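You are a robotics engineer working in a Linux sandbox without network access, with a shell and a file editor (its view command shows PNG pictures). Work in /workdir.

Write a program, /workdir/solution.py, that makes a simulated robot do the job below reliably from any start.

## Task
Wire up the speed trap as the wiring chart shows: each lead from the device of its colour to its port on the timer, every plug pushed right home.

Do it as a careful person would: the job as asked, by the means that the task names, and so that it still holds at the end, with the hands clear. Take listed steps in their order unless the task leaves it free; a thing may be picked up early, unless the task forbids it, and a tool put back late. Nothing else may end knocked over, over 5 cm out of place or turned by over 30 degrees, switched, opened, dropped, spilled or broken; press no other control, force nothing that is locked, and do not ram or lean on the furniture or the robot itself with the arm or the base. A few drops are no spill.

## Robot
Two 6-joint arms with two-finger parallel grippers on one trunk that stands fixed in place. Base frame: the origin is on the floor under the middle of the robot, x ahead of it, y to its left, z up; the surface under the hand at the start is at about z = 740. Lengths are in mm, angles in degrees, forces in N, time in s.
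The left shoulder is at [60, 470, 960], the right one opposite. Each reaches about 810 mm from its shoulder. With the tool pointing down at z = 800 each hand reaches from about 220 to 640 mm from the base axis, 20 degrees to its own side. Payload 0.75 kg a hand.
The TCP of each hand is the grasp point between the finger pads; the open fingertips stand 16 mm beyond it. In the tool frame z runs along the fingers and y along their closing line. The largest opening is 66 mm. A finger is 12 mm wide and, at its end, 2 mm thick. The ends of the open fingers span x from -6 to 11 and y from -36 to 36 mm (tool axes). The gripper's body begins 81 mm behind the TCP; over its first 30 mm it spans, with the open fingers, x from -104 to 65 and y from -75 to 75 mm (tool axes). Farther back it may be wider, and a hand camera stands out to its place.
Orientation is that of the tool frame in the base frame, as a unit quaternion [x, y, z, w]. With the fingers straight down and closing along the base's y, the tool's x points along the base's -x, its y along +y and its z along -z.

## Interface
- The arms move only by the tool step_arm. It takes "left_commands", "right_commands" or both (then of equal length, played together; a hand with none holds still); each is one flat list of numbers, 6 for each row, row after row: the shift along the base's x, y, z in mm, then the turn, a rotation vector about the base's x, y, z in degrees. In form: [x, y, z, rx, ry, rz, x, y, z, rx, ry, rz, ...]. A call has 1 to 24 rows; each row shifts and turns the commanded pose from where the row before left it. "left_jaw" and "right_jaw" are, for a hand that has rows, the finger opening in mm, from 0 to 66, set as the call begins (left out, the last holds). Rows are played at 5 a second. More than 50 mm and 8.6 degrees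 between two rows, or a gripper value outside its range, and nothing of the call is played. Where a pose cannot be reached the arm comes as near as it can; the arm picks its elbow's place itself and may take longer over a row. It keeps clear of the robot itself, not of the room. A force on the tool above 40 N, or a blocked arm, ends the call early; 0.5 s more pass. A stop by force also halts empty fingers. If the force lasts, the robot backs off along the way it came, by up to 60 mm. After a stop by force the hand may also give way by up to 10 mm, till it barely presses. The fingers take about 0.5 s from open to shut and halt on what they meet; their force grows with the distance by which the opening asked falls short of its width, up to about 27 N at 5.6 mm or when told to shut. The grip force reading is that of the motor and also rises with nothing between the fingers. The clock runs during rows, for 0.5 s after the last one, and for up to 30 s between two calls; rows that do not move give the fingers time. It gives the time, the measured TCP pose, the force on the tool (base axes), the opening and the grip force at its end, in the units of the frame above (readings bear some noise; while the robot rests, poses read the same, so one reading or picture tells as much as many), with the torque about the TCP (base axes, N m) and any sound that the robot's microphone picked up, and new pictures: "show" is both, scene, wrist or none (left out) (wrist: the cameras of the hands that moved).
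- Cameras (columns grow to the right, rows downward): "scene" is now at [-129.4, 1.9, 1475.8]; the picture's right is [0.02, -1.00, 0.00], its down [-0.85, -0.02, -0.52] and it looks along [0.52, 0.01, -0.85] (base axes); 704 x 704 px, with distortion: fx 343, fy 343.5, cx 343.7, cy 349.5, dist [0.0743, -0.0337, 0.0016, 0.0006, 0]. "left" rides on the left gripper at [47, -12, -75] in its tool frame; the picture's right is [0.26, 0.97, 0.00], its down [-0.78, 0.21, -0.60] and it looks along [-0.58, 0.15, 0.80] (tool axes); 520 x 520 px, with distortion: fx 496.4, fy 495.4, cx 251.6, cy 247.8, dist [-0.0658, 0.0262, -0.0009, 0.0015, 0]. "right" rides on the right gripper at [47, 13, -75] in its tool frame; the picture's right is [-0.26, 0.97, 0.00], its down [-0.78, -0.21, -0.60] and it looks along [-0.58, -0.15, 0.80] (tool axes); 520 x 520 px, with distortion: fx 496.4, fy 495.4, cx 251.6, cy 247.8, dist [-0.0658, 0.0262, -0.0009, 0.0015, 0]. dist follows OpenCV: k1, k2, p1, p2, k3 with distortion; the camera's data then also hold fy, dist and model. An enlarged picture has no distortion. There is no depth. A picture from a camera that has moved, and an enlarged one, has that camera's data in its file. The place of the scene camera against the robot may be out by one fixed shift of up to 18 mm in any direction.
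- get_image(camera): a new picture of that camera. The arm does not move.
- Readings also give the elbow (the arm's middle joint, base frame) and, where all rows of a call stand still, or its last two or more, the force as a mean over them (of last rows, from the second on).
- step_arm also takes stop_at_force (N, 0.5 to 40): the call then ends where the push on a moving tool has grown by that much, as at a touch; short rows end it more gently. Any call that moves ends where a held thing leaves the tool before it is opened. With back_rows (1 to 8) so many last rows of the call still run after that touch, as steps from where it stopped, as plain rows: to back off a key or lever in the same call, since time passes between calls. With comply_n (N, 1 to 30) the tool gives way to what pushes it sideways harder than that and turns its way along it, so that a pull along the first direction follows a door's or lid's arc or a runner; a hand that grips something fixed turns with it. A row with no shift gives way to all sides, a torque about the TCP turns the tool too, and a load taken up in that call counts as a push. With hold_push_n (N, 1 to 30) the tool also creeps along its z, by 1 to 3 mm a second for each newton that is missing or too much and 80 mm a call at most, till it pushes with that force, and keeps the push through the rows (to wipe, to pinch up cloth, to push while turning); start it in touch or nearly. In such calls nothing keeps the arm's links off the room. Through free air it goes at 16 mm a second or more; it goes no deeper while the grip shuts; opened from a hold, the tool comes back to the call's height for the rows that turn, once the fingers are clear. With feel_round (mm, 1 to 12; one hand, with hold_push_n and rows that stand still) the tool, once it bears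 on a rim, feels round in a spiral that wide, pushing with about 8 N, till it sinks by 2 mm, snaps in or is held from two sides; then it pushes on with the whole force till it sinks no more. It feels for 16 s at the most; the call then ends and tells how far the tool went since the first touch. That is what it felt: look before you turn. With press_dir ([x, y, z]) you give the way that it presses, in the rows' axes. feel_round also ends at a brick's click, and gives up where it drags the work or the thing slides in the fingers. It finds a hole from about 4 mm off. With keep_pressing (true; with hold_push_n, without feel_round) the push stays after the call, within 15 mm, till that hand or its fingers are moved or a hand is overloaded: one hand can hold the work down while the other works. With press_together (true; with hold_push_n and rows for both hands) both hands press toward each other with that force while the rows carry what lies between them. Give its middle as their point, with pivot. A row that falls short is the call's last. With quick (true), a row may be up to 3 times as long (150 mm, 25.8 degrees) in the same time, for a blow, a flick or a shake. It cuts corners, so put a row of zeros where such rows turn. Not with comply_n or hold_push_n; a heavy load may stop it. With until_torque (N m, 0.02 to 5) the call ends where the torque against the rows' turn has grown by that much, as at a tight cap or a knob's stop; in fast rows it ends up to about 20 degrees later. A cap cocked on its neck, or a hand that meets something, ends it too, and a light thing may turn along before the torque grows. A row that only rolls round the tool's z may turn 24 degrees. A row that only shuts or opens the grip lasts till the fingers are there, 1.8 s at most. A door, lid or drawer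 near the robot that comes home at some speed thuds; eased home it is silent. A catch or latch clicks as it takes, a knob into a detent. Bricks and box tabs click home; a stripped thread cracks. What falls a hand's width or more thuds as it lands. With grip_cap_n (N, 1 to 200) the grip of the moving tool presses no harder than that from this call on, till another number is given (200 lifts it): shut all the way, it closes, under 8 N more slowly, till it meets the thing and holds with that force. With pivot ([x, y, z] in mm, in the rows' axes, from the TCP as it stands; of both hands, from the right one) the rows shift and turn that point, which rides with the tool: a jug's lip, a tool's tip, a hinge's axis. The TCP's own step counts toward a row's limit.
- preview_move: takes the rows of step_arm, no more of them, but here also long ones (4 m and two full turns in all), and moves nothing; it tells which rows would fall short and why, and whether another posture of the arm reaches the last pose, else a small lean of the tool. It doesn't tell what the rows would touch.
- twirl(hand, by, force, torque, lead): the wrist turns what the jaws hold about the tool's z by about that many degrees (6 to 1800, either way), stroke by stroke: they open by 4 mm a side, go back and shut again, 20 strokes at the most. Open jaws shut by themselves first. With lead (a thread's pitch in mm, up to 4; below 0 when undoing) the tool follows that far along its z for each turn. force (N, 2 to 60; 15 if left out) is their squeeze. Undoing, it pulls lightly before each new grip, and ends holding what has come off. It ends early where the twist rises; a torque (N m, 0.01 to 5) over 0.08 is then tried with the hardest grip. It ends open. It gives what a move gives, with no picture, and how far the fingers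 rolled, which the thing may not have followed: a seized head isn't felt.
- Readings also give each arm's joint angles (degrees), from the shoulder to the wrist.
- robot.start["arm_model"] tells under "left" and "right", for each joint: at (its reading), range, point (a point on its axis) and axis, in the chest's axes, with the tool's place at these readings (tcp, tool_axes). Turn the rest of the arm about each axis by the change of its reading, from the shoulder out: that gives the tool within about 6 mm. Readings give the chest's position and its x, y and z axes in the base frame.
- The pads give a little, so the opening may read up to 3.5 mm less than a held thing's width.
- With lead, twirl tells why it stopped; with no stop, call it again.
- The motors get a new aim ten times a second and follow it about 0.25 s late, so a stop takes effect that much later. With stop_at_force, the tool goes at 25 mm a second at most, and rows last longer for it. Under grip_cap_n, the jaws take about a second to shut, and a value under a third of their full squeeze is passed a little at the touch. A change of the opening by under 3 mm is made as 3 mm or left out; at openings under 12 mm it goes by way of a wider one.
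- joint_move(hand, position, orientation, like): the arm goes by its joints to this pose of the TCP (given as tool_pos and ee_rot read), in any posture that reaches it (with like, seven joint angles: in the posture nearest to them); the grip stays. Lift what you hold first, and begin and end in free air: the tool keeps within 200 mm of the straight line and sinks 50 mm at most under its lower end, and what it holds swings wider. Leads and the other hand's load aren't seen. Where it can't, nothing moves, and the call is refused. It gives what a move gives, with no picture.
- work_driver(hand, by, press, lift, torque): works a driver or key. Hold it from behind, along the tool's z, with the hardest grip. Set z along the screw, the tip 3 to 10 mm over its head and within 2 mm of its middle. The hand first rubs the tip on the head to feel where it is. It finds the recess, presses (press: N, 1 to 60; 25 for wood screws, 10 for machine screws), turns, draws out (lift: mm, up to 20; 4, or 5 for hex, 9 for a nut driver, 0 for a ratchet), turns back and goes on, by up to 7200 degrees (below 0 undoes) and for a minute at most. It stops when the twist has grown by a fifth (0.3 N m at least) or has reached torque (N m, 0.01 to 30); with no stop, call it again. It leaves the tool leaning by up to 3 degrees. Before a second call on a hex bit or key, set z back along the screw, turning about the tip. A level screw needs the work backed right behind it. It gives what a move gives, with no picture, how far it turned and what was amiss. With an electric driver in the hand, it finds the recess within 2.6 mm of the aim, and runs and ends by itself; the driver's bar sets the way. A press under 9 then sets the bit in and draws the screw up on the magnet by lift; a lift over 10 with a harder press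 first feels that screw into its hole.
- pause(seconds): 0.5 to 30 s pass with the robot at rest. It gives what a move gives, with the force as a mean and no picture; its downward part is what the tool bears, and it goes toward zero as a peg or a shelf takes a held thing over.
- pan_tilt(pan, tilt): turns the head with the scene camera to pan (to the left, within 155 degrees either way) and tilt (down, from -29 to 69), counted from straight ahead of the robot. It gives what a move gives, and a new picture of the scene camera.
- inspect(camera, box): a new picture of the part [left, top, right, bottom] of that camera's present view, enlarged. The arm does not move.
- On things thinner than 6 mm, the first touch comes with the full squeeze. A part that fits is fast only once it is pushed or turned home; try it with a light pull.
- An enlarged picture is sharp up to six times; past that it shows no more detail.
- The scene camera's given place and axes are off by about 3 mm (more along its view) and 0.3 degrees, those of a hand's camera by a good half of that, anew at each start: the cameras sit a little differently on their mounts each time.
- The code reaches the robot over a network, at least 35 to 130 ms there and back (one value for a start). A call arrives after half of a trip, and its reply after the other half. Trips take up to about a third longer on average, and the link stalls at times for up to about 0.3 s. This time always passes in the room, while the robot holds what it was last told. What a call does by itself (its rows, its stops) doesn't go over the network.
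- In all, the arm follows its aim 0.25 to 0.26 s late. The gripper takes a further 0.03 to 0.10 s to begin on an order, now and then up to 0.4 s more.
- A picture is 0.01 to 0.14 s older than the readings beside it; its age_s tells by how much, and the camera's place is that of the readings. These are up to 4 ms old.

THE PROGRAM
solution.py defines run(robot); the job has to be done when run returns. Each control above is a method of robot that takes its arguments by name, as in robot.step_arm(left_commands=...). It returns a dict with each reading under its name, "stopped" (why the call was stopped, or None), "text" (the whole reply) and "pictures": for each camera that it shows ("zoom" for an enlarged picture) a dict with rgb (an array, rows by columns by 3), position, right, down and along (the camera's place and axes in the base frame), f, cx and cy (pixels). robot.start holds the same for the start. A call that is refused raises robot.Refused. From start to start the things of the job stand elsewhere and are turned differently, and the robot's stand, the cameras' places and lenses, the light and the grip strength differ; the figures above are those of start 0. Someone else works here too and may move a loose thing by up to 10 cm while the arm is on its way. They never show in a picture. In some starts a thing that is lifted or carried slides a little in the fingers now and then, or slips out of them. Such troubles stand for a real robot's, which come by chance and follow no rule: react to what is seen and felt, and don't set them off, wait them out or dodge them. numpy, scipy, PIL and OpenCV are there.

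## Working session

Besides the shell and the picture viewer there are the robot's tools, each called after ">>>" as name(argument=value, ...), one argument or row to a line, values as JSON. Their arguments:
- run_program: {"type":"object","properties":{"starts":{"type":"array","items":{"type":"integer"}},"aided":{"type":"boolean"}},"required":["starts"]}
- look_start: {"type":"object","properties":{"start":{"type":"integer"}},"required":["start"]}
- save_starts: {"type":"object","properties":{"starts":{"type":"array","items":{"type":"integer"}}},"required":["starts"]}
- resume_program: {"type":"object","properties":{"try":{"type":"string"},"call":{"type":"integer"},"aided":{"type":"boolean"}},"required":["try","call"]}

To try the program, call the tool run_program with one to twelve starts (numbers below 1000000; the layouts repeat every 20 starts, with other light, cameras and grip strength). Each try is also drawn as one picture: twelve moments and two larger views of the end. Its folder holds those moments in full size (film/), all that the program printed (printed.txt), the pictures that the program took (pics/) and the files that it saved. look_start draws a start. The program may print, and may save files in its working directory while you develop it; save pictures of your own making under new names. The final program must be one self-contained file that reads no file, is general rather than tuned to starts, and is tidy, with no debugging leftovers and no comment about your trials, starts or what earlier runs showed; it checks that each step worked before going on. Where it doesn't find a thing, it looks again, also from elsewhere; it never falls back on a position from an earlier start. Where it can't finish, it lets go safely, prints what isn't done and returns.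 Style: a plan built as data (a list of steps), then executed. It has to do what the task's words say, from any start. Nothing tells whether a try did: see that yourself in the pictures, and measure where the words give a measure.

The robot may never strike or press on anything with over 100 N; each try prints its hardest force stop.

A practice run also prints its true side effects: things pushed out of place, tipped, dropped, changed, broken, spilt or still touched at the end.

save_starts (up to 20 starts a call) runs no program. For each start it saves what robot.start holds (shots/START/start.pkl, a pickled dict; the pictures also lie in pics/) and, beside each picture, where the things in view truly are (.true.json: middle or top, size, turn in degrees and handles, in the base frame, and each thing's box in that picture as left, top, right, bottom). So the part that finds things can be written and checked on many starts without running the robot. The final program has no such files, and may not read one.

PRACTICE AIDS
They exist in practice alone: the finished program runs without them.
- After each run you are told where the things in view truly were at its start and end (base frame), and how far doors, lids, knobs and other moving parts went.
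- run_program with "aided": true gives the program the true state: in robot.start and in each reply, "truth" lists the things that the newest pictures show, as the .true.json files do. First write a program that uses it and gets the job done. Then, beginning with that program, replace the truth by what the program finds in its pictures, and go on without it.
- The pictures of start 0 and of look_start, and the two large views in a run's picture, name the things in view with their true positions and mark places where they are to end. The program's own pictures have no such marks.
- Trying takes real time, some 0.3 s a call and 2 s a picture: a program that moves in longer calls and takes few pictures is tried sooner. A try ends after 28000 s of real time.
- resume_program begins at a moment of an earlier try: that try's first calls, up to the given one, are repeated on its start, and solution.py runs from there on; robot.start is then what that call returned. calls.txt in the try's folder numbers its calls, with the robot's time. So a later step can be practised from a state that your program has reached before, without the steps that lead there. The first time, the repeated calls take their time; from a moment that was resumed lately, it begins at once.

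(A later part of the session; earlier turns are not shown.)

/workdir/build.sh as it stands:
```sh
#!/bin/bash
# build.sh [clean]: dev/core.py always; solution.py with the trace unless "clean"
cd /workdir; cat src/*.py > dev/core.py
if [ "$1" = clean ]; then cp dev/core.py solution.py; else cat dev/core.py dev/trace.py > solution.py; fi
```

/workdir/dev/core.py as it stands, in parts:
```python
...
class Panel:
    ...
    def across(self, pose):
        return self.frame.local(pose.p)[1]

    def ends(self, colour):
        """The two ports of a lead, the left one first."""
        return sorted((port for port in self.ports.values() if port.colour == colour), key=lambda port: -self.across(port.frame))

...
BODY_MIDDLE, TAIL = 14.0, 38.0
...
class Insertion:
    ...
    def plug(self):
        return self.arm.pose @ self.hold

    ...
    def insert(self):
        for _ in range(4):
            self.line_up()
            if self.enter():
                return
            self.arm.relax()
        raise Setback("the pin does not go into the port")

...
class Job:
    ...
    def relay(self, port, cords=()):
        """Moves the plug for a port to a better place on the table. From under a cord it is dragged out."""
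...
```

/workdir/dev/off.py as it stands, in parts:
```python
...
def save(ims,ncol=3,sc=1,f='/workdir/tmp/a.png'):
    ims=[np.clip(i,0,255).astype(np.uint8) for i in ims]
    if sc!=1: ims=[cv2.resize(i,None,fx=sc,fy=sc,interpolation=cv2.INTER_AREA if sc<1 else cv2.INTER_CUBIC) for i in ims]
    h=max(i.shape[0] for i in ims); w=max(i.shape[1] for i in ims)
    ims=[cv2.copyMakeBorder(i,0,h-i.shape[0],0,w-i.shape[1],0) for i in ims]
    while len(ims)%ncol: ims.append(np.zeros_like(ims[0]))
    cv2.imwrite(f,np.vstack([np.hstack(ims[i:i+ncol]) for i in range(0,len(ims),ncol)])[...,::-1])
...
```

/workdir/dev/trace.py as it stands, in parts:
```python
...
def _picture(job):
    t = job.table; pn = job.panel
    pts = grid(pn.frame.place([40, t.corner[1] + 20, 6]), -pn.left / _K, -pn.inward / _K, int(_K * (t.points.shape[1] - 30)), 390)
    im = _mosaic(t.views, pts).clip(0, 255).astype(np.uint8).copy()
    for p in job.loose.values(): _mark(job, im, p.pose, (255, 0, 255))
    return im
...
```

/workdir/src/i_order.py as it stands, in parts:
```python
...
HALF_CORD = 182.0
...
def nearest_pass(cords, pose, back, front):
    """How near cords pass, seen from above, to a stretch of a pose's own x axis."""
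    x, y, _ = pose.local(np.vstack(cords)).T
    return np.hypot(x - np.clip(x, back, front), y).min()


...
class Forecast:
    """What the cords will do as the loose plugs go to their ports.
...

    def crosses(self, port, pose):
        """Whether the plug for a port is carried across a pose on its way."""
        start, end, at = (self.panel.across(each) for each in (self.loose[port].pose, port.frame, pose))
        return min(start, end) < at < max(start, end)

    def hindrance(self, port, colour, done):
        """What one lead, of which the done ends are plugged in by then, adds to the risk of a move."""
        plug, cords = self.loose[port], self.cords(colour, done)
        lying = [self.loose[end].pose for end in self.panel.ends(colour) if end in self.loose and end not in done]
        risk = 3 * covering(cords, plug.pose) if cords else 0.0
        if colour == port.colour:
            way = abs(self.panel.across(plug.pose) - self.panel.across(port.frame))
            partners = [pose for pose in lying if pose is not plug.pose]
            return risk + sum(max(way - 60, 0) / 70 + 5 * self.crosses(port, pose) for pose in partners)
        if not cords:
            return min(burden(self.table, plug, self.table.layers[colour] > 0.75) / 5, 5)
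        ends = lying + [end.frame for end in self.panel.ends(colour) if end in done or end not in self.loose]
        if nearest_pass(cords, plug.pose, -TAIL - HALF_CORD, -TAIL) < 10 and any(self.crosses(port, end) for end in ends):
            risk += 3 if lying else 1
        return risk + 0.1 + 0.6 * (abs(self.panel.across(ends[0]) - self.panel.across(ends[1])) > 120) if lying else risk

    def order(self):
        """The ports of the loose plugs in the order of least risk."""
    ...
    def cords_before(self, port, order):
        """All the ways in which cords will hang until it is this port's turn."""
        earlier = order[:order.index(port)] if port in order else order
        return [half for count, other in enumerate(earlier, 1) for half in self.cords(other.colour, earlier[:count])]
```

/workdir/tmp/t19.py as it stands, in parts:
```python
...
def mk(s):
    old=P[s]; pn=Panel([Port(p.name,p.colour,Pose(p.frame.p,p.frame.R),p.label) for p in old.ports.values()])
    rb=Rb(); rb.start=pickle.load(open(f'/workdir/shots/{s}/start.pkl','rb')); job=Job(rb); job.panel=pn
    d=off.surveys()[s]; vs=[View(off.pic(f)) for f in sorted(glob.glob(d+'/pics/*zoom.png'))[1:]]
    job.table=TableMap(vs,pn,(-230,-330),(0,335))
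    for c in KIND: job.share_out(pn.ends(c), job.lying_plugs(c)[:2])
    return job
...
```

```bash
cd /workdir; python3 - <<'E'
def sub(f,a,b,n=1):
    s=open(f).read(); assert a in s,(f,a); open(f,'w').write(s.replace(a,b) if n==0 else s.replace(a,b,n))
sub('src/i_order.py','''    def crosses(self, port, pose):
        """Whether the plug for a port is carried across a pose on its way."""
        start, end, at = (self.panel.across(each) for each in (self.loose[port].pose, port.frame, pose))
        return min(start, end) < at < max(start, end)
''','''    def beyond(self, port, pose):
        """How far the plug for a port is carried on after it has crossed a pose; 0 if it does not cross."""
        start, end, at = (self.panel.across(each) for each in (self.loose[port].pose, port.frame, pose))
        return abs(end - at) * (min(start, end) < at < max(start, end))
''')
sub('src/i_order.py','''5 * self.crosses(port, pose) for''','''5 * (self.beyond(port, pose) > 0) for''')
sub('src/i_order.py','''        if nearest_pass(cords, plug.pose, -TAIL - HALF_CORD, -TAIL) < 10 and any(self.crosses(port, end) for end in ends):
            risk += 3 if lying else 1
        return risk + 0.1 + 0.6 * (abs(self.panel.across(ends[0]) - self.panel.across(ends[1])) > 120) if lying else risk
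''','''        if nearest_pass(cords, plug.pose, -TAIL - HALF_CORD, -TAIL) < 10:
            risk += max(self.beyond(port, end) for end in ends) / (30 if lying else 80)
        if lying:
            risk += 1.0 if abs(self.panel.across(ends[0]) - self.panel.across(ends[1])) > 120 else 0.1
        return risk
''')
E
./build.sh; python3 tmp/t19.py 0 1 2 3 4 5 6 7 8 9 10 12 13 14 16 17 18 19
cat > tmp/t20.py <<'E'
import sys; sys.path.insert(0,'/workdir/tmp')
from t19 import *
os.chdir('/workdir/tmp'); ims=[]
class Stop(Exception): pass
for s,name,shift in [(0,'timer RESET',1),(0,'timer FINISH',1),(2,'FINISH',0),(1,'timer OUT',0),(19,'START',0),(14,'timer RESET',0),(7,'timer FINISH',1),(3,'timer OUT',1),(13,'timer RESET',1)]:
    job=mk(s); S._LAST.update(im=S._picture(job),file='x.jpg',lines=0)
    f=Forecast(job.panel,job.table,job.loose); o=f.order(); p=job.panel.ports[name]
    def stop(*a): raise Stop
    job.find_again=stop; t0=time.time()
    try: job.relay(p, f.cords_before(p,o) if shift else ())
    except Stop: pass
    print('   %.1fs'%(time.time()-t0)); ims.append(S._LAST['im'])
off.save(ims,3,0.75)
E
python3 tmp/t20.py
```

```text
 0 w2 y1[y2] w1 g1(2.5) g2[r1] b2 b1 r2R(1.3) r1(3.1) y2(4.1) 0.0s
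 1 w2 w1 g1(2.6) g2R[y2] r2(0.6) r1 y1 y2(2.7) b2 b1R 0.1s
 2 w2 y1[y2] w1 g1(2.7) g2R[r1] r2R(1.5) r1(4.7) y2(2.7) b2 b1 0.0s
 3 w2 w1 g1R(2.2) g2[r1] r2(1.2)[b1] r1(3.0)[b1] y1 y2(1.0) b2 b1(2.3) 0.0s
 4 y2(2.4)[r1] y1[r1] w2 w1(0.8) g1(2.1) g2[r1] b2 b1R r2(1.0) r1(5.8) 0.0s
 5 r2R(1.2) r1[g2] w2 y2(2.5) y1 w1(1.0) g1(2.1) g2(4.6) b2 b1R 0.0s
 6 w2 w1[y1] g1(2.6) g2 r2R(1.0) r1 y2(3.6) y1(3.0) b2 b1 0.0s
 7 r2R(1.5)[g2] r1[g1, g2] y2(2.9) y1 w2(0.7) w1(0.8) g1(5.7) g2(4.6) b2 b1 0.0s
 8 r2R(1.5)[g2] r1[g2] w2 y1[y2] w1 y2(4.1) g1(2.2) g2R(4.6) b2 b1R 0.0s
 9 r2(1.3)[g2] r1[g2] w2 y1 w1 y2(1.2) g1(2.3) g2(4.1) b2 b1R 0.0s
10 w2 y1[y2] w1 g1(3.1) g2R b2 r2(0.9) b1(1.1) r1 y2(4.0) 0.0s
12 y2(2.7)[r1] y1[r1] w2 w1(0.8) g1(2.4) g2R r2(0.9)[b1] r1(3.0)[b1] b2 b1(3.0) 0.0s
13 w2 y1[y2] w1[y2] g1(2.4) g2 b2 r2(1.1)[b1] b1(4.1) r1 y2(5.9) 0.0s
14 w2 w1[y1, y2] r2R(1.6)[g2] r1[g2] g1(2.2) g2(4.5) y1(3.0) y2(3.0) b1R(1.9) b2 0.1s
16 w2 y2(2.7)[r1] y1[r1] w1(1.9) g1(2.4) g2 b2 b1 r2(1.0) r1(3.0) 0.0s
17 w2 w1 g1(2.4) g2[r1] b2 b1R r2(1.4) r1(4.6) y2(5.0) y1 0.0s
18 w1(1.5)[y2, y1] w2[y2, y1] g1(2.6) g2 r2R(1.0) r1 y2(6.8) y1(3.0) b2 b1R 0.0s
19 r1(5.8)[g1] y2(2.6) y1 w2 w1(1.1) g1R(5.6) g2 b2 b1 r2 0.0s
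   0.0 ORDER ['timer DC IN', 'RESET', 'POWER', 'START', 'timer START', 'DISPLAY', 'timer OUT', 'FINISH', 'timer FINISH', 'timer RESET']
   0.0 MOVE shift yellow timer RESET left tilt 18 roll 0.0 (-72 222 7) grip 18/-0 (6.5, 6.5) cost 0.0 burden 0.0 to (-76 185 -0)
   0.2s
   0.0 ORDER ['timer DC IN', 'RESET', 'POWER', 'START', 'timer START', 'DISPLAY', 'timer OUT', 'FINISH', 'timer FINISH', 'timer RESET']
   0.0 MOVE shift red timer FINISH left tilt 18 roll 0.0 (-58 37 -7) grip 18/0 (6.5, 6.5) cost 0.0 burden 0.0 to (-106 29 -0)
   0.2s
   0.0 ORDER ['timer DC IN', 'RESET', 'POWER', 'START', 'timer START', 'FINISH', 'timer FINISH', 'timer RESET', 'DISPLAY', 'timer OUT']
   0.0 MOVE relay red FINISH left tilt 18 roll 0.0 (-65 1 -8) grip 18/-0 (6.5, 6.5) cost 0.0 burden 0.0 to (-76 -19 0)
   0.4s
   0.0 ORDER ['timer DC IN', 'POWER', 'START', 'timer START', 'FINISH', 'timer FINISH', 'RESET', 'timer RESET', 'DISPLAY', 'timer OUT']
   0.0 MOVE relay blue timer OUT right tilt 18 roll 0.0 (-48 -185 -4) grip 18/0 (6.5, 6.5) cost 0.0 burden 0.0 to (-76 -145 -20)
   2.4s
   0.0 ORDER ['timer FINISH', 'timer RESET', 'RESET', 'timer DC IN', 'POWER', 'START', 'timer START', 'DISPLAY', 'timer OUT', 'FINISH']
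   0.0 MOVE relay green START right tilt 18 roll 0.0 (-62 -81 5) grip 18/-0 (6.5, 6.5) cost 0.0 burden 0.0 to (-100 -55 -40)
   1.5s
   0.0 ORDER ['timer DC IN', 'POWER', 'FINISH', 'timer FINISH', 'START', 'timer START', 'RESET', 'timer RESET', 'timer OUT', 'DISPLAY']
   0.0 MOVE relay yellow timer RESET left tilt 18 roll 0.0 (-146 182 29) grip 18/0 (6.5, 6.5) cost 0.0 burden 19.6 drag (-154 167 0)
   0.2s
   0.0 ORDER ['FINISH', 'timer FINISH', 'timer RESET', 'RESET', 'timer DC IN', 'POWER', 'START', 'timer START', 'DISPLAY', 'timer OUT']
   0.0 MOVE shift red timer FINISH left tilt 18 roll 0.0 (-37 60 24) grip 18/0 (6.5, 6.5) cost 0.0 burden 0.0 to (-46 71 20)
   0.2s
   0.0 ORDER ['timer DC IN', 'POWER', 'START', 'timer START', 'FINISH', 'timer FINISH', 'RESET', 'timer RESET', 'DISPLAY', 'timer OUT']
   0.0 MOVE shift blue timer OUT right tilt 18 roll 0.0 (-26 -171 -0) grip 18/-0 (6.5, 6.5) cost 0.0 burden 21.9 drag (-76 -181 0)
   0.1s
   0.0 ORDER ['timer DC IN', 'RESET', 'POWER', 'START', 'timer START', 'DISPLAY', 'FINISH', 'timer OUT', 'timer FINISH', 'timer RESET']
   0.0 MOVE shift yellow timer RESET left tilt 12 roll 0.0 (-100 203 -36) grip 18/-0 (6.5, 6.5) cost 0.0 burden 5.0 to (-94 185 0)
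   0.2s
```

View /workdir/tmp/a.png

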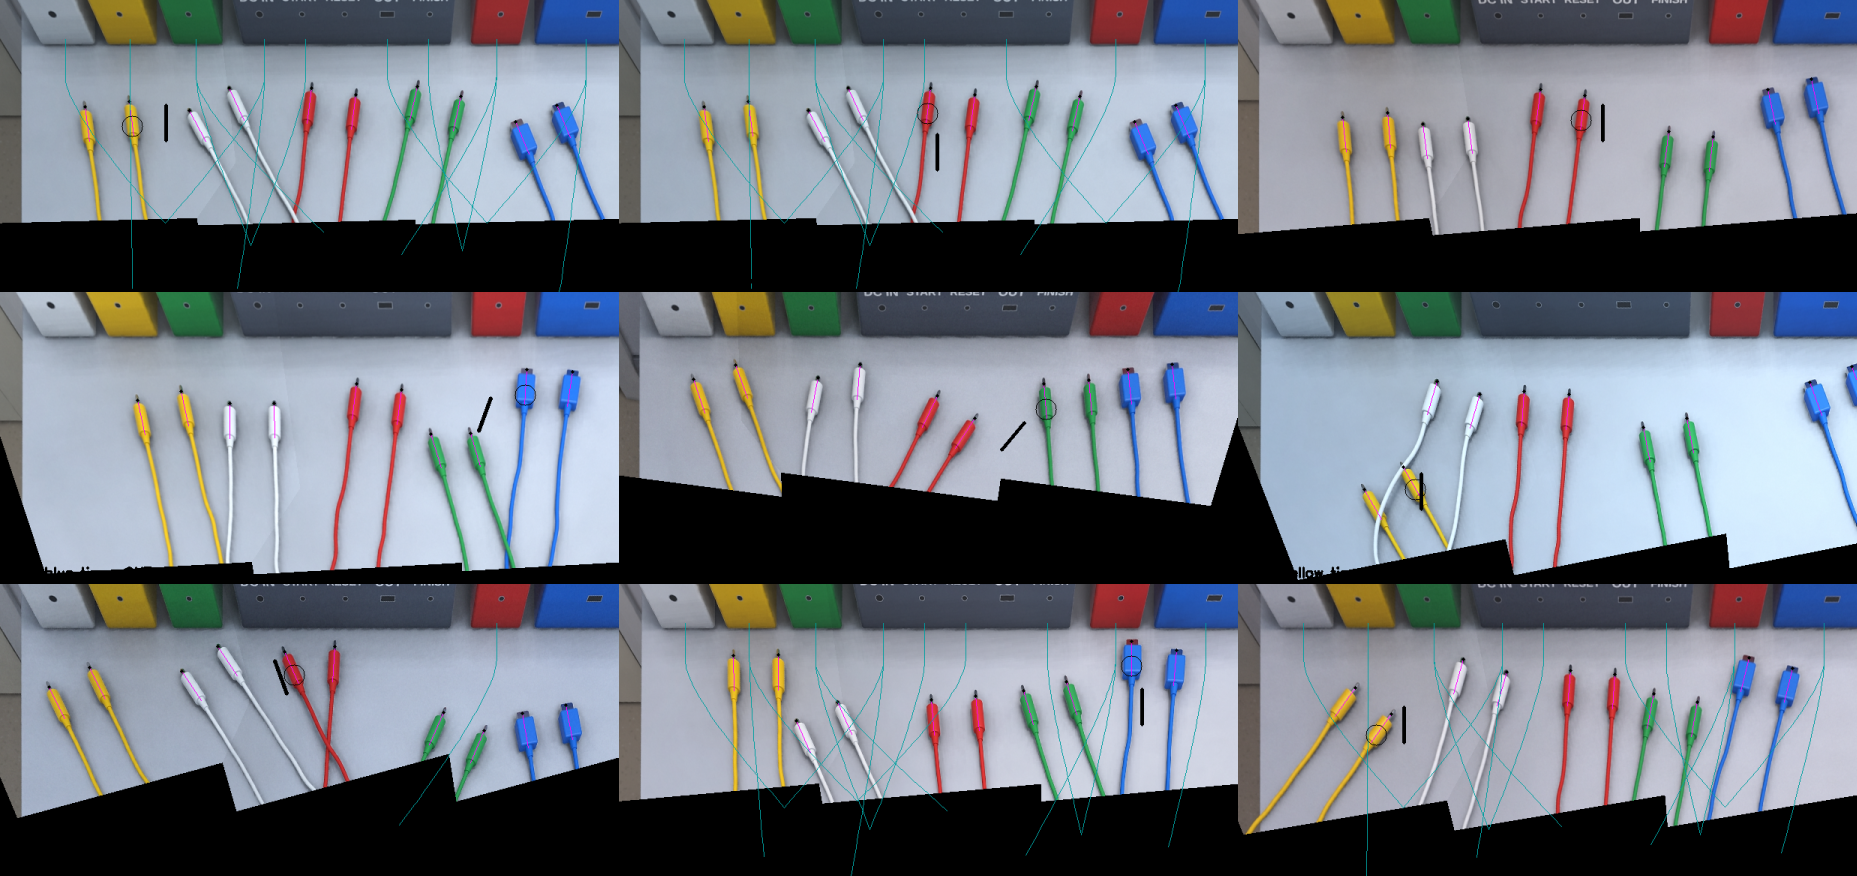

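```bash
cd /workdir && wc -l src/*.py && cat build.sh
```

```text
  103 src/a_head.py
   89 src/b_view.py
  177 src/c_panel.py
   79 src/d_locate.py
  163 src/e_plug.py
  264 src/f_arm.py
  210 src/g_table.py
  190 src/h_hand.py
   90 src/i_order.py
  387 src/j_job.py
   51 src/k_run.py
 1803 total
#!/bin/bash
# build.sh [clean]: dev/core.py always; solution.py with the trace unless "clean"
cd /workdir; cat src/*.py > dev/core.py
if [ "$1" = clean ]; then cp dev/core.py solution.py; else cat dev/core.py dev/trace.py > solution.py; fi
```

```bash
cd /workdir && cat src/a_head.py src/b_view.py src/c_panel.py src/d_locate.py
```

```text
"""Wires up the speed trap: each lead from the device of its colour to its port on the timer.

The head camera finds the ports and the plugs. One hand takes a plug; its own camera and that of
the other hand, which watches from the side, guide the pin into the port and show when it is home.
Lengths are in mm, angles in degrees, forces in N.
"""
import math
from dataclasses import dataclass, field
from functools import lru_cache, partial
from itertools import product
from typing import Callable

import cv2
import numpy as np
from scipy import ndimage
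from scipy.optimize import least_squares
from scipy.spatial.transform import Rotation

# The wiring chart: colour of the lead, its device, its port on the timer, kind of plug.
CHART = [
    ("white", "POWER", "timer DC IN", "barrel"),
    ("green", "START", "timer START", "jack"),
    ("yellow", "RESET", "timer RESET", "jack"),
    ("blue", "DISPLAY", "timer OUT", "flat"),
    ("red", "FINISH", "timer FINISH", "jack"),
]
KIND = {colour: kind for colour, _, _, kind in CHART}
HUES = {"yellow": 49, "green": 138, "blue": 217, "red": 358}

# Sizes of the kit. The timer's ports run from left to right in the order of the chart's rows.
TABLE_Z = 740.0
PORT_HEIGHT = 34.0
TIMER_PITCH = 42.0
HOLE = {"jack": (2.3, 2.3), "barrel": (3.3, 3.3), "flat": (6.55, 2.8)}
RING_WIDTH = 0.75

UP = np.array([0.0, 0.0, 1.0])


class Setback(Exception):
    """A step did not work out."""


# ---------------------------------------------------------------- geometry

def turn(vector):
    return Rotation.from_rotvec(np.radians(vector)).as_matrix()


def turn_of(matrix):
    return np.degrees(Rotation.from_matrix(matrix).as_rotvec())


def unit(vector):
    vector = np.asarray(vector, float)
    return vector / np.linalg.norm(vector, axis=-1, keepdims=True)


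def squared_up(matrix):
    u, _, vt = np.linalg.svd(np.asarray(matrix, float))
    return u @ vt


def heading(vector):
    return math.degrees(math.atan2(vector[1], vector[0]))


def wrapped(angle):
    return (angle + 180.0) % 360.0 - 180.0


@dataclass
class Pose:
    p: np.ndarray
    R: np.ndarray

    def __matmul__(self, other):
        return Pose(self.p + self.R @ other.p, self.R @ other.R)

    def inverse(self):
        return Pose(-self.R.T @ self.p, self.R.T)

    def place(self, points):
        return np.asarray(points, float) @ self.R.T + self.p

    def local(self, points):
        return (np.asarray(points, float) - self.p) @ self.R

    def shifted(self, shift):
        return Pose(self.p + shift, self.R)

    def nudged(self, change):
        """Shifted by change[:3] and turned about its own origin by change[3:], in the outer axes."""
        return Pose(self.p + change[:3], turn(change[3:]) @ self.R)

    def change_to(self, other):
        return np.r_[other.p - self.p, turn_of(other.R @ self.R.T)]


def level_pose(point, yaw):
    return Pose(np.array(point, float), turn([0, 0, yaw]))


# ---------------------------------------------------------------- pictures

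class View:
    """A picture with its lens and the pose of its camera."""

    def __init__(self, picture):
        self.rgb = picture["rgb"].astype(np.float32)
        axes = np.array([picture["right"], picture["down"], picture["along"]], float).T
        self.pose = Pose(np.array(picture["position"], float), squared_up(axes))
        self.focal = np.array([picture["f"], picture.get("fy", picture["f"])], float)
        self.centre = np.array([picture["cx"], picture["cy"]], float)
        self.dist = np.array(picture.get("dist", np.zeros(5)), float)
        self.size = np.array(self.rgb.shape[1::-1])

    def pixels(self, points, pose=None):
        local = (pose or self.pose).local(points)
        depth = np.maximum(local[..., 2], 1.0)
        x, y = np.clip(local[..., 0] / depth, -1.5, 1.5), np.clip(local[..., 1] / depth, -1.5, 1.5)
        k1, k2, p1, p2, k3 = self.dist
        r2 = x * x + y * y
        gain = 1 + r2 * (k1 + r2 * (k2 + r2 * k3))
        bent = np.stack([x * gain + 2 * p1 * x * y + p2 * (r2 + 2 * x * x),
                         y * gain + 2 * p2 * x * y + p1 * (r2 + 2 * y * y)], -1)
        return bent * self.focal + self.centre

    def rays(self, pixels):
        lens = np.array([[self.focal[0], 0, self.centre[0]], [0, self.focal[1], self.centre[1]], [0, 0, 1]])
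        flat = cv2.undistortPoints(np.asarray(pixels, float).reshape(-1, 1, 2), lens, self.dist).reshape(-1, 2)
        return (np.c_[flat, np.ones(len(flat))] @ self.pose.R.T).reshape(np.shape(pixels)[:-1] + (3,))

    def at_height(self, pixels, z):
        rays = self.rays(pixels)
        return self.pose.p + rays * ((z - self.pose.p[2]) / rays[..., 2:])

    def shows(self, pixels, margin=2):
        return np.all((pixels >= margin) & (pixels <= self.size - 1 - margin), axis=-1)

    def pixels_per_mm(self, point):
        return self.focal[0] / max(self.pose.local(point)[2], 1.0)

    def colours(self, points):
        """The colours seen at a grid of points, and where the grid lies in the picture."""
        pixels = self.pixels(points)
        return sampled(self.rgb, pixels), self.shows(pixels)


def most_central(views, point):
    return min(views, key=lambda view: np.abs(view.pixels(point) / view.size - 0.5).max())


def sampled(image, pixels):
    pixels = pixels.astype(np.float32)
    return cv2.remap(image, pixels[..., 0], pixels[..., 1], cv2.INTER_LINEAR, borderMode=cv2.BORDER_REPLICATE)


def blurred(image, sigma):
    return cv2.GaussianBlur(image, (0, 0), sigma)


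def grid(origin, across, down, width, height):
    return origin + np.arange(width)[None, :, None] * across + np.arange(height)[:, None, None] * down


def colour_mask(rgb, colour):
    hue, saturation, value = cv2.split(cv2.cvtColor(np.asarray(rgb, np.float32) / 255, cv2.COLOR_RGB2HSV))
    if colour == "white":
        return (saturation < 0.33) & (value > 0.38)
    least = 0.52 if colour == "blue" else 0.38
    return (np.abs(wrapped(hue - HUES[colour])) < 26) & (saturation > least) & (value > 0.12)


def peak(score):
    """The place (column, row) of the highest score, to a fraction of a pixel, and that score."""
    row, column = np.unravel_index(np.argmax(score), score.shape)
    padded = np.pad(score, 1, mode="reflect")[row:row + 3, column:column + 3]

    def fraction(a, b, c):
        return 0.5 * (c - a) / max(2 * b - a - c, 1e-9)

    return np.array([column + fraction(*padded[1]), row + fraction(*padded[:, 1])]), float(score[row, column])


def peaks(score, least, spacing):
    """The local tops as (score, column, row), the highest first."""
    labels, count = ndimage.label((score == ndimage.maximum_filter(score, spacing)) & (score > least))
    tops = ndimage.maximum_position(score, labels, np.arange(1, count + 1))
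    return sorted(((float(score[row, column]), column, row) for row, column in tops), reverse=True)


# ---------------------------------------------------------------- the ports

def hole_distance(kind, u, v):
    """How far points lie outside the rim of a port's hole."""
    half_width, half_height = HOLE[kind]
    if kind == "flat":
        return np.maximum(np.abs(u) - half_width, np.abs(v) - half_height)
    return np.hypot(u, v) - half_width


def port_scores(image, kind, scale, quiet):
    """How well each place of a flattened picture shows a dark hole of this kind in a plain face."""
    grey = np.log(blurred(image.mean(-1), 0.22 * scale) + 20)
    down, across = np.gradient(grey * scale)
    strength = np.hypot(across, down) + 0.12
    reach = math.ceil((HOLE[kind][0] + 5) * scale)
    v, u = np.mgrid[-reach:reach + 1, -reach:reach + 1] / scale
    outside = hole_distance(kind, u, v)
    outward_v, outward_u = np.gradient(outside * scale)
    rim = np.exp(-0.5 * (outside / 0.2) ** 2)
    plain = ((outside > 1.8) & (outside < 4.5)) | (outside < -1.1)
    score = cv2.filter2D(across / strength, -1, rim * outward_u / rim.sum())
    score += cv2.filter2D(down / strength, -1, rim * outward_v / rim.sum())
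    return score - quiet * cv2.filter2D(1 - 0.12 / strength, -1, plain / plain.sum())


def face_patch(view, frame, half_width, half_height, scale):
    """The part of the devices' front plane round the frame's origin, flattened."""
    nu, nv = round(half_width * scale), round(half_height * scale)
    across, down = -frame.R[:, 1] / scale, -frame.R[:, 2] / scale
    points = grid(frame.p - nu * across - nv * down, across, down, 2 * nu + 1, 2 * nv + 1)
    return (*view.colours(points), points)


def locate_port(view, frame, kind, reach, quiet=0.4):
    """Where the view shows a port within reach of the frame's origin, and how well."""
    scale, rim = 8, HOLE[kind][0] + 5
    image, shown, points = face_patch(view, frame, reach + rim, reach + rim, scale)
    cut = round(rim * scale)
    inner = slice(cut, -cut)
    score = np.where(shown, port_scores(image, kind, scale, quiet), -1)[inner, inner]
    (column, row), quality = peak(score)
    return points[cut, cut] - (column * frame.R[:, 1] + row * frame.R[:, 2]) / scale, quality


@dataclass(eq=False)
class Port:
    name: str
    colour: str
    frame: Pose
    label: np.ndarray = field(default=None, repr=False)

    @property
    def kind(self):
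        return KIND[self.colour]


LABEL_RISE, LABEL_HALF, LABEL_SCALE = 21.0, (18.0, 10.0), 3


class Panel:
    """The fronts of the devices. Its x runs into the ports, its y to the left along the row."""

    def __init__(self, ports):
        self.ports = {port.name: port for port in ports}
        middle = self.ports[CHART[len(CHART) // 2][2]].frame
        self.frame = middle.shifted(-PORT_HEIGHT * UP)
        self.table = self.frame.p[2]
        self.inward, self.left = middle.R[:, 0], middle.R[:, 1]
        self.yaw = heading(self.inward)
        self.span = [f(self.across(port.frame) for port in ports) for f in (min, max)]

    def across(self, pose):
        return self.frame.local(pose.p)[1]

    def ends(self, colour):
        """The two ports of a lead, the left one first."""
        return sorted((port for port in self.ports.values() if port.colour == colour), key=lambda port: -self.across(port.frame))

    def partner(self, port):
        return next(other for other in self.ends(port.colour) if other is not port)


def rough_row(view):
    """The two ends of the row of devices, from the coloured boxes in a wide picture."""
    points = grid(np.array([760.0, 700.0, TABLE_Z + 50]), np.array([0, -2.0, 0]), np.array([-2.0, 0, 0]), 700, 230)
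    image, shown = view.colours(points)
    boxes = []
    for colour in ("yellow", "blue"):
        mask = (colour_mask(image, colour) & shown).astype(np.uint8)
        for operation, size in ((cv2.MORPH_CLOSE, 7), (cv2.MORPH_OPEN, 15), (cv2.MORPH_CLOSE, 31)):
            mask = cv2.morphologyEx(mask, operation, np.ones((size, size)))
        labels, count = ndimage.label(mask)
        if count == 0:
            raise Setback(f"the {colour} device is not in sight")
        spots = points[labels == 1 + np.argmax(np.bincount(labels.ravel())[1:])]
        boxes.append([np.percentile(spots[:, 0], 5) + 25, spots[:, 1].mean(), TABLE_Z + PORT_HEIGHT])
    left, right = sorted(np.array(boxes), key=lambda point: -point[1])
    along = unit(left - right)
    return left + 110 * along, right - 70 * along


def port_candidates(view, frame):
    """Dark holes on the plane through the frame: (quality, kind, pixel, colour round it)."""
    scale = 4
    image, shown, points = face_patch(view, frame, 200, 70, scale)
    shown = ndimage.binary_erosion(shown, iterations=5 * scale)
    scores = np.array([port_scores(image, kind, scale, 1.0) for kind in HOLE])
    found = []
    for quality, column, row in peaks(np.where(shown, scores.max(0), 0), 0.15, 12 * scale)[:12]:
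        kind = list(HOLE)[np.argmax(scores[:, row, column])]
        spot, _ = locate_port(view, Pose(points[row, column], frame.R), kind, 1.0)
        below, _, _ = face_patch(view, Pose(spot - 9 * UP, frame.R), 8, 3, 1)
        found.append((quality, kind, view.pixels(spot), np.median(below, axis=(0, 1))))
    return found


def face_colour(rgb):
    return next((colour for colour in HUES if colour_mask([[rgb]], colour).all()), "plain")


def find_panel(views, left, right):
    """The ten ports from enlarged pictures of the row between two rough ends."""
    axes = turn([0, 0, heading(left - right) - 90])
    height = TABLE_Z + PORT_HEIGHT
    found = []
    for view in views:
        middle = view.at_height(view.size / 2, height)
        origin = right + axes[:, 1] * ((middle - right) @ axes[:, 1])
        for quality, kind, pixel, rgb in port_candidates(view, Pose(origin, axes)):
            found.append(dict(quality=quality, kind=kind, spot=view.at_height(pixel, height), rgb=rgb,
                              face=face_colour(rgb)))
    holes = []
    for hole in sorted(found, key=lambda hole: -hole["quality"]):
        if all(np.linalg.norm(hole["spot"] - other["spot"]) > 8 for other in holes):
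            holes.append(hole)

    def in_line(a, b):
        normal = np.cross(unit(a["spot"] - b["spot"]), UP)
        return [hole for hole in holes if abs((hole["spot"] - a["spot"]) @ normal) < 2]

    lines = [in_line(a, b) for i, a in enumerate(holes) for b in holes[:i]]
    row = max(lines, key=lambda line: sum(hole["quality"] for hole in line), default=[])
    row.sort(key=lambda hole: -hole["spot"] @ axes[:, 1])
    plain = [hole for hole in row if hole["face"] == "plain"]
    timer = None
    for first in range(len(plain) - len(CHART) + 1):
        run = plain[first:first + len(CHART)]
        gaps = np.linalg.norm(np.diff([hole["spot"] for hole in run], axis=0), axis=1)
        if [hole["kind"] for hole in run] == [kind for *_, kind in CHART] and np.all(np.abs(gaps - TIMER_PITCH) < 3):
            timer = run
    if timer is None:
        raise Setback("the timer's ports are not in sight")

    chosen = []
    for (colour, device, timer_port, kind), hole in zip(CHART, timer):
        own = [other for other in row if other["kind"] == kind and not any(other is taken for taken in timer)
               and other["face"] == (colour if colour in HUES else "plain")]
        if not own:
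            raise Setback(f"the port of {device} is not in sight")
        chosen += [(timer_port, colour, hole), (device, colour, max(own, key=lambda other: other["quality"]))]

    eye = views[0].pose.p
    gain = TIMER_PITCH * (len(timer) - 1) / np.linalg.norm(timer[0]["spot"] - timer[-1]["spot"])
    spots = eye + gain * (np.array([hole["spot"] for *_, hole in chosen]) - eye)
    middle = spots.mean(0)
    along = np.linalg.svd(spots - middle)[2][0]
    along *= np.sign(along @ axes[:, 1])
    axes = turn([0, 0, heading(along) - 90])
    ports = []
    for (name, colour, _), spot in zip(chosen, spots):
        frame = Pose(middle + along * ((spot - middle) @ along), axes)
        points = face_patch(views[0], frame.shifted(LABEL_RISE * UP), *LABEL_HALF, LABEL_SCALE)[2]
        ports.append(Port(name, colour, frame, most_central(views, frame.p).colours(points)[0].mean(-1)))
    return Panel(ports)


# ---------------------------------------------------------------- where a hand camera truly is

def fine_detail(grey, scale):
    grey = blurred(grey, 0.3 * scale)
    return grey - blurred(grey, 3.0 * scale)


def locate_label(view, port, reach):
    """Where the view shows the lettering above a port, and how well it matches."""
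    scale = LABEL_SCALE
    frame = port.frame.shifted(LABEL_RISE * UP)
    image, shown, points = face_patch(view, frame, LABEL_HALF[0] + reach, LABEL_HALF[1] + reach, scale)
    pattern = fine_detail(port.label, scale)
    score = cv2.matchTemplate(fine_detail(image.mean(-1), scale), pattern, cv2.TM_CCOEFF_NORMED)
    dv, du = pattern.shape[0] // 2, pattern.shape[1] // 2
    whole = ndimage.minimum_filter(shown, pattern.shape)[dv:-dv, du:-du]
    (column, row), quality = peak(np.where(whole, score, -1))
    return points[dv, du] - (column * frame.R[:, 1] + row * frame.R[:, 2]) / scale, quality


@dataclass
class Sighting:
    """A known point of the devices, the pixel at which a view shows it, and that pixel's error."""
    point: np.ndarray
    pixel: np.ndarray
    spread: float


def landmarks(view, panel, covariance):
    """Labels and ports, each looked for as far round its place as the camera's pose is in doubt."""
    sightings = []
    for port in panel.ports.values():
        sight = port.frame.p - view.pose.p
        facing, scale = unit(sight) @ panel.inward, view.pixels_per_mm(port.frame.p)
        if facing < 0.17 or view.pose.local(port.frame.p)[2] < 40:
            continue
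        sway = np.cross(unit(sight), np.r_[np.eye(3), np.radians(np.cross(np.eye(3), sight))])
        reach = min(2.0 + 2.5 * math.sqrt(np.trace(sway.T @ covariance @ sway)) / facing, 48.0)
        if not view.shows(view.pixels(port.frame.p), -(reach + 20) * scale):
            continue
        spread = 0.25 + 0.12 * scale
        spot, quality = locate_label(view, port, reach)
        if quality > 0.62:
            sightings.append(Sighting(port.frame.p + LABEL_RISE * UP, view.pixels(spot), spread))
        if reach < 10:
            spot, quality = locate_port(view, port.frame, port.kind, reach)
            if quality > 0.3:
                sightings.append(Sighting(port.frame.p, view.pixels(spot), spread))
    return sightings


def fit_camera(view, sightings, guess, covariance):
    """The change of the guessed pose that explains the sightings, its covariance, and how many it explains."""
    root = np.linalg.cholesky(covariance)

    def misses(x, group):
        camera = guess.nudged(root @ x)
        return np.ravel([(view.pixels(s.point, camera) - s.pixel) / s.spread for s in group])

    def solve(group):
        return least_squares(lambda x: np.r_[misses(x, group), x], np.zeros(6), method="lm")

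    group = list(sightings)
    while True:
        result = solve(group)
        if not group or np.abs(result.fun).max() < 3.5:
            return root @ result.x, root @ np.linalg.solve(result.jac.T @ result.jac, root.T), len(group)
        group = min((group[:i] + group[i + 1:] for i in range(len(group))), key=lambda rest: solve(rest).cost)


def locate_camera(view, panel, covariance):
    """Moves the view to where the devices show its camera to be. Returns as fit_camera does."""
    guess, known = view.pose, covariance
    for _ in range(3):
        change, known, count = fit_camera(view, landmarks(view, panel, known), guess, covariance)
        view.pose = guess.nudged(change)
    return change, known, count
```

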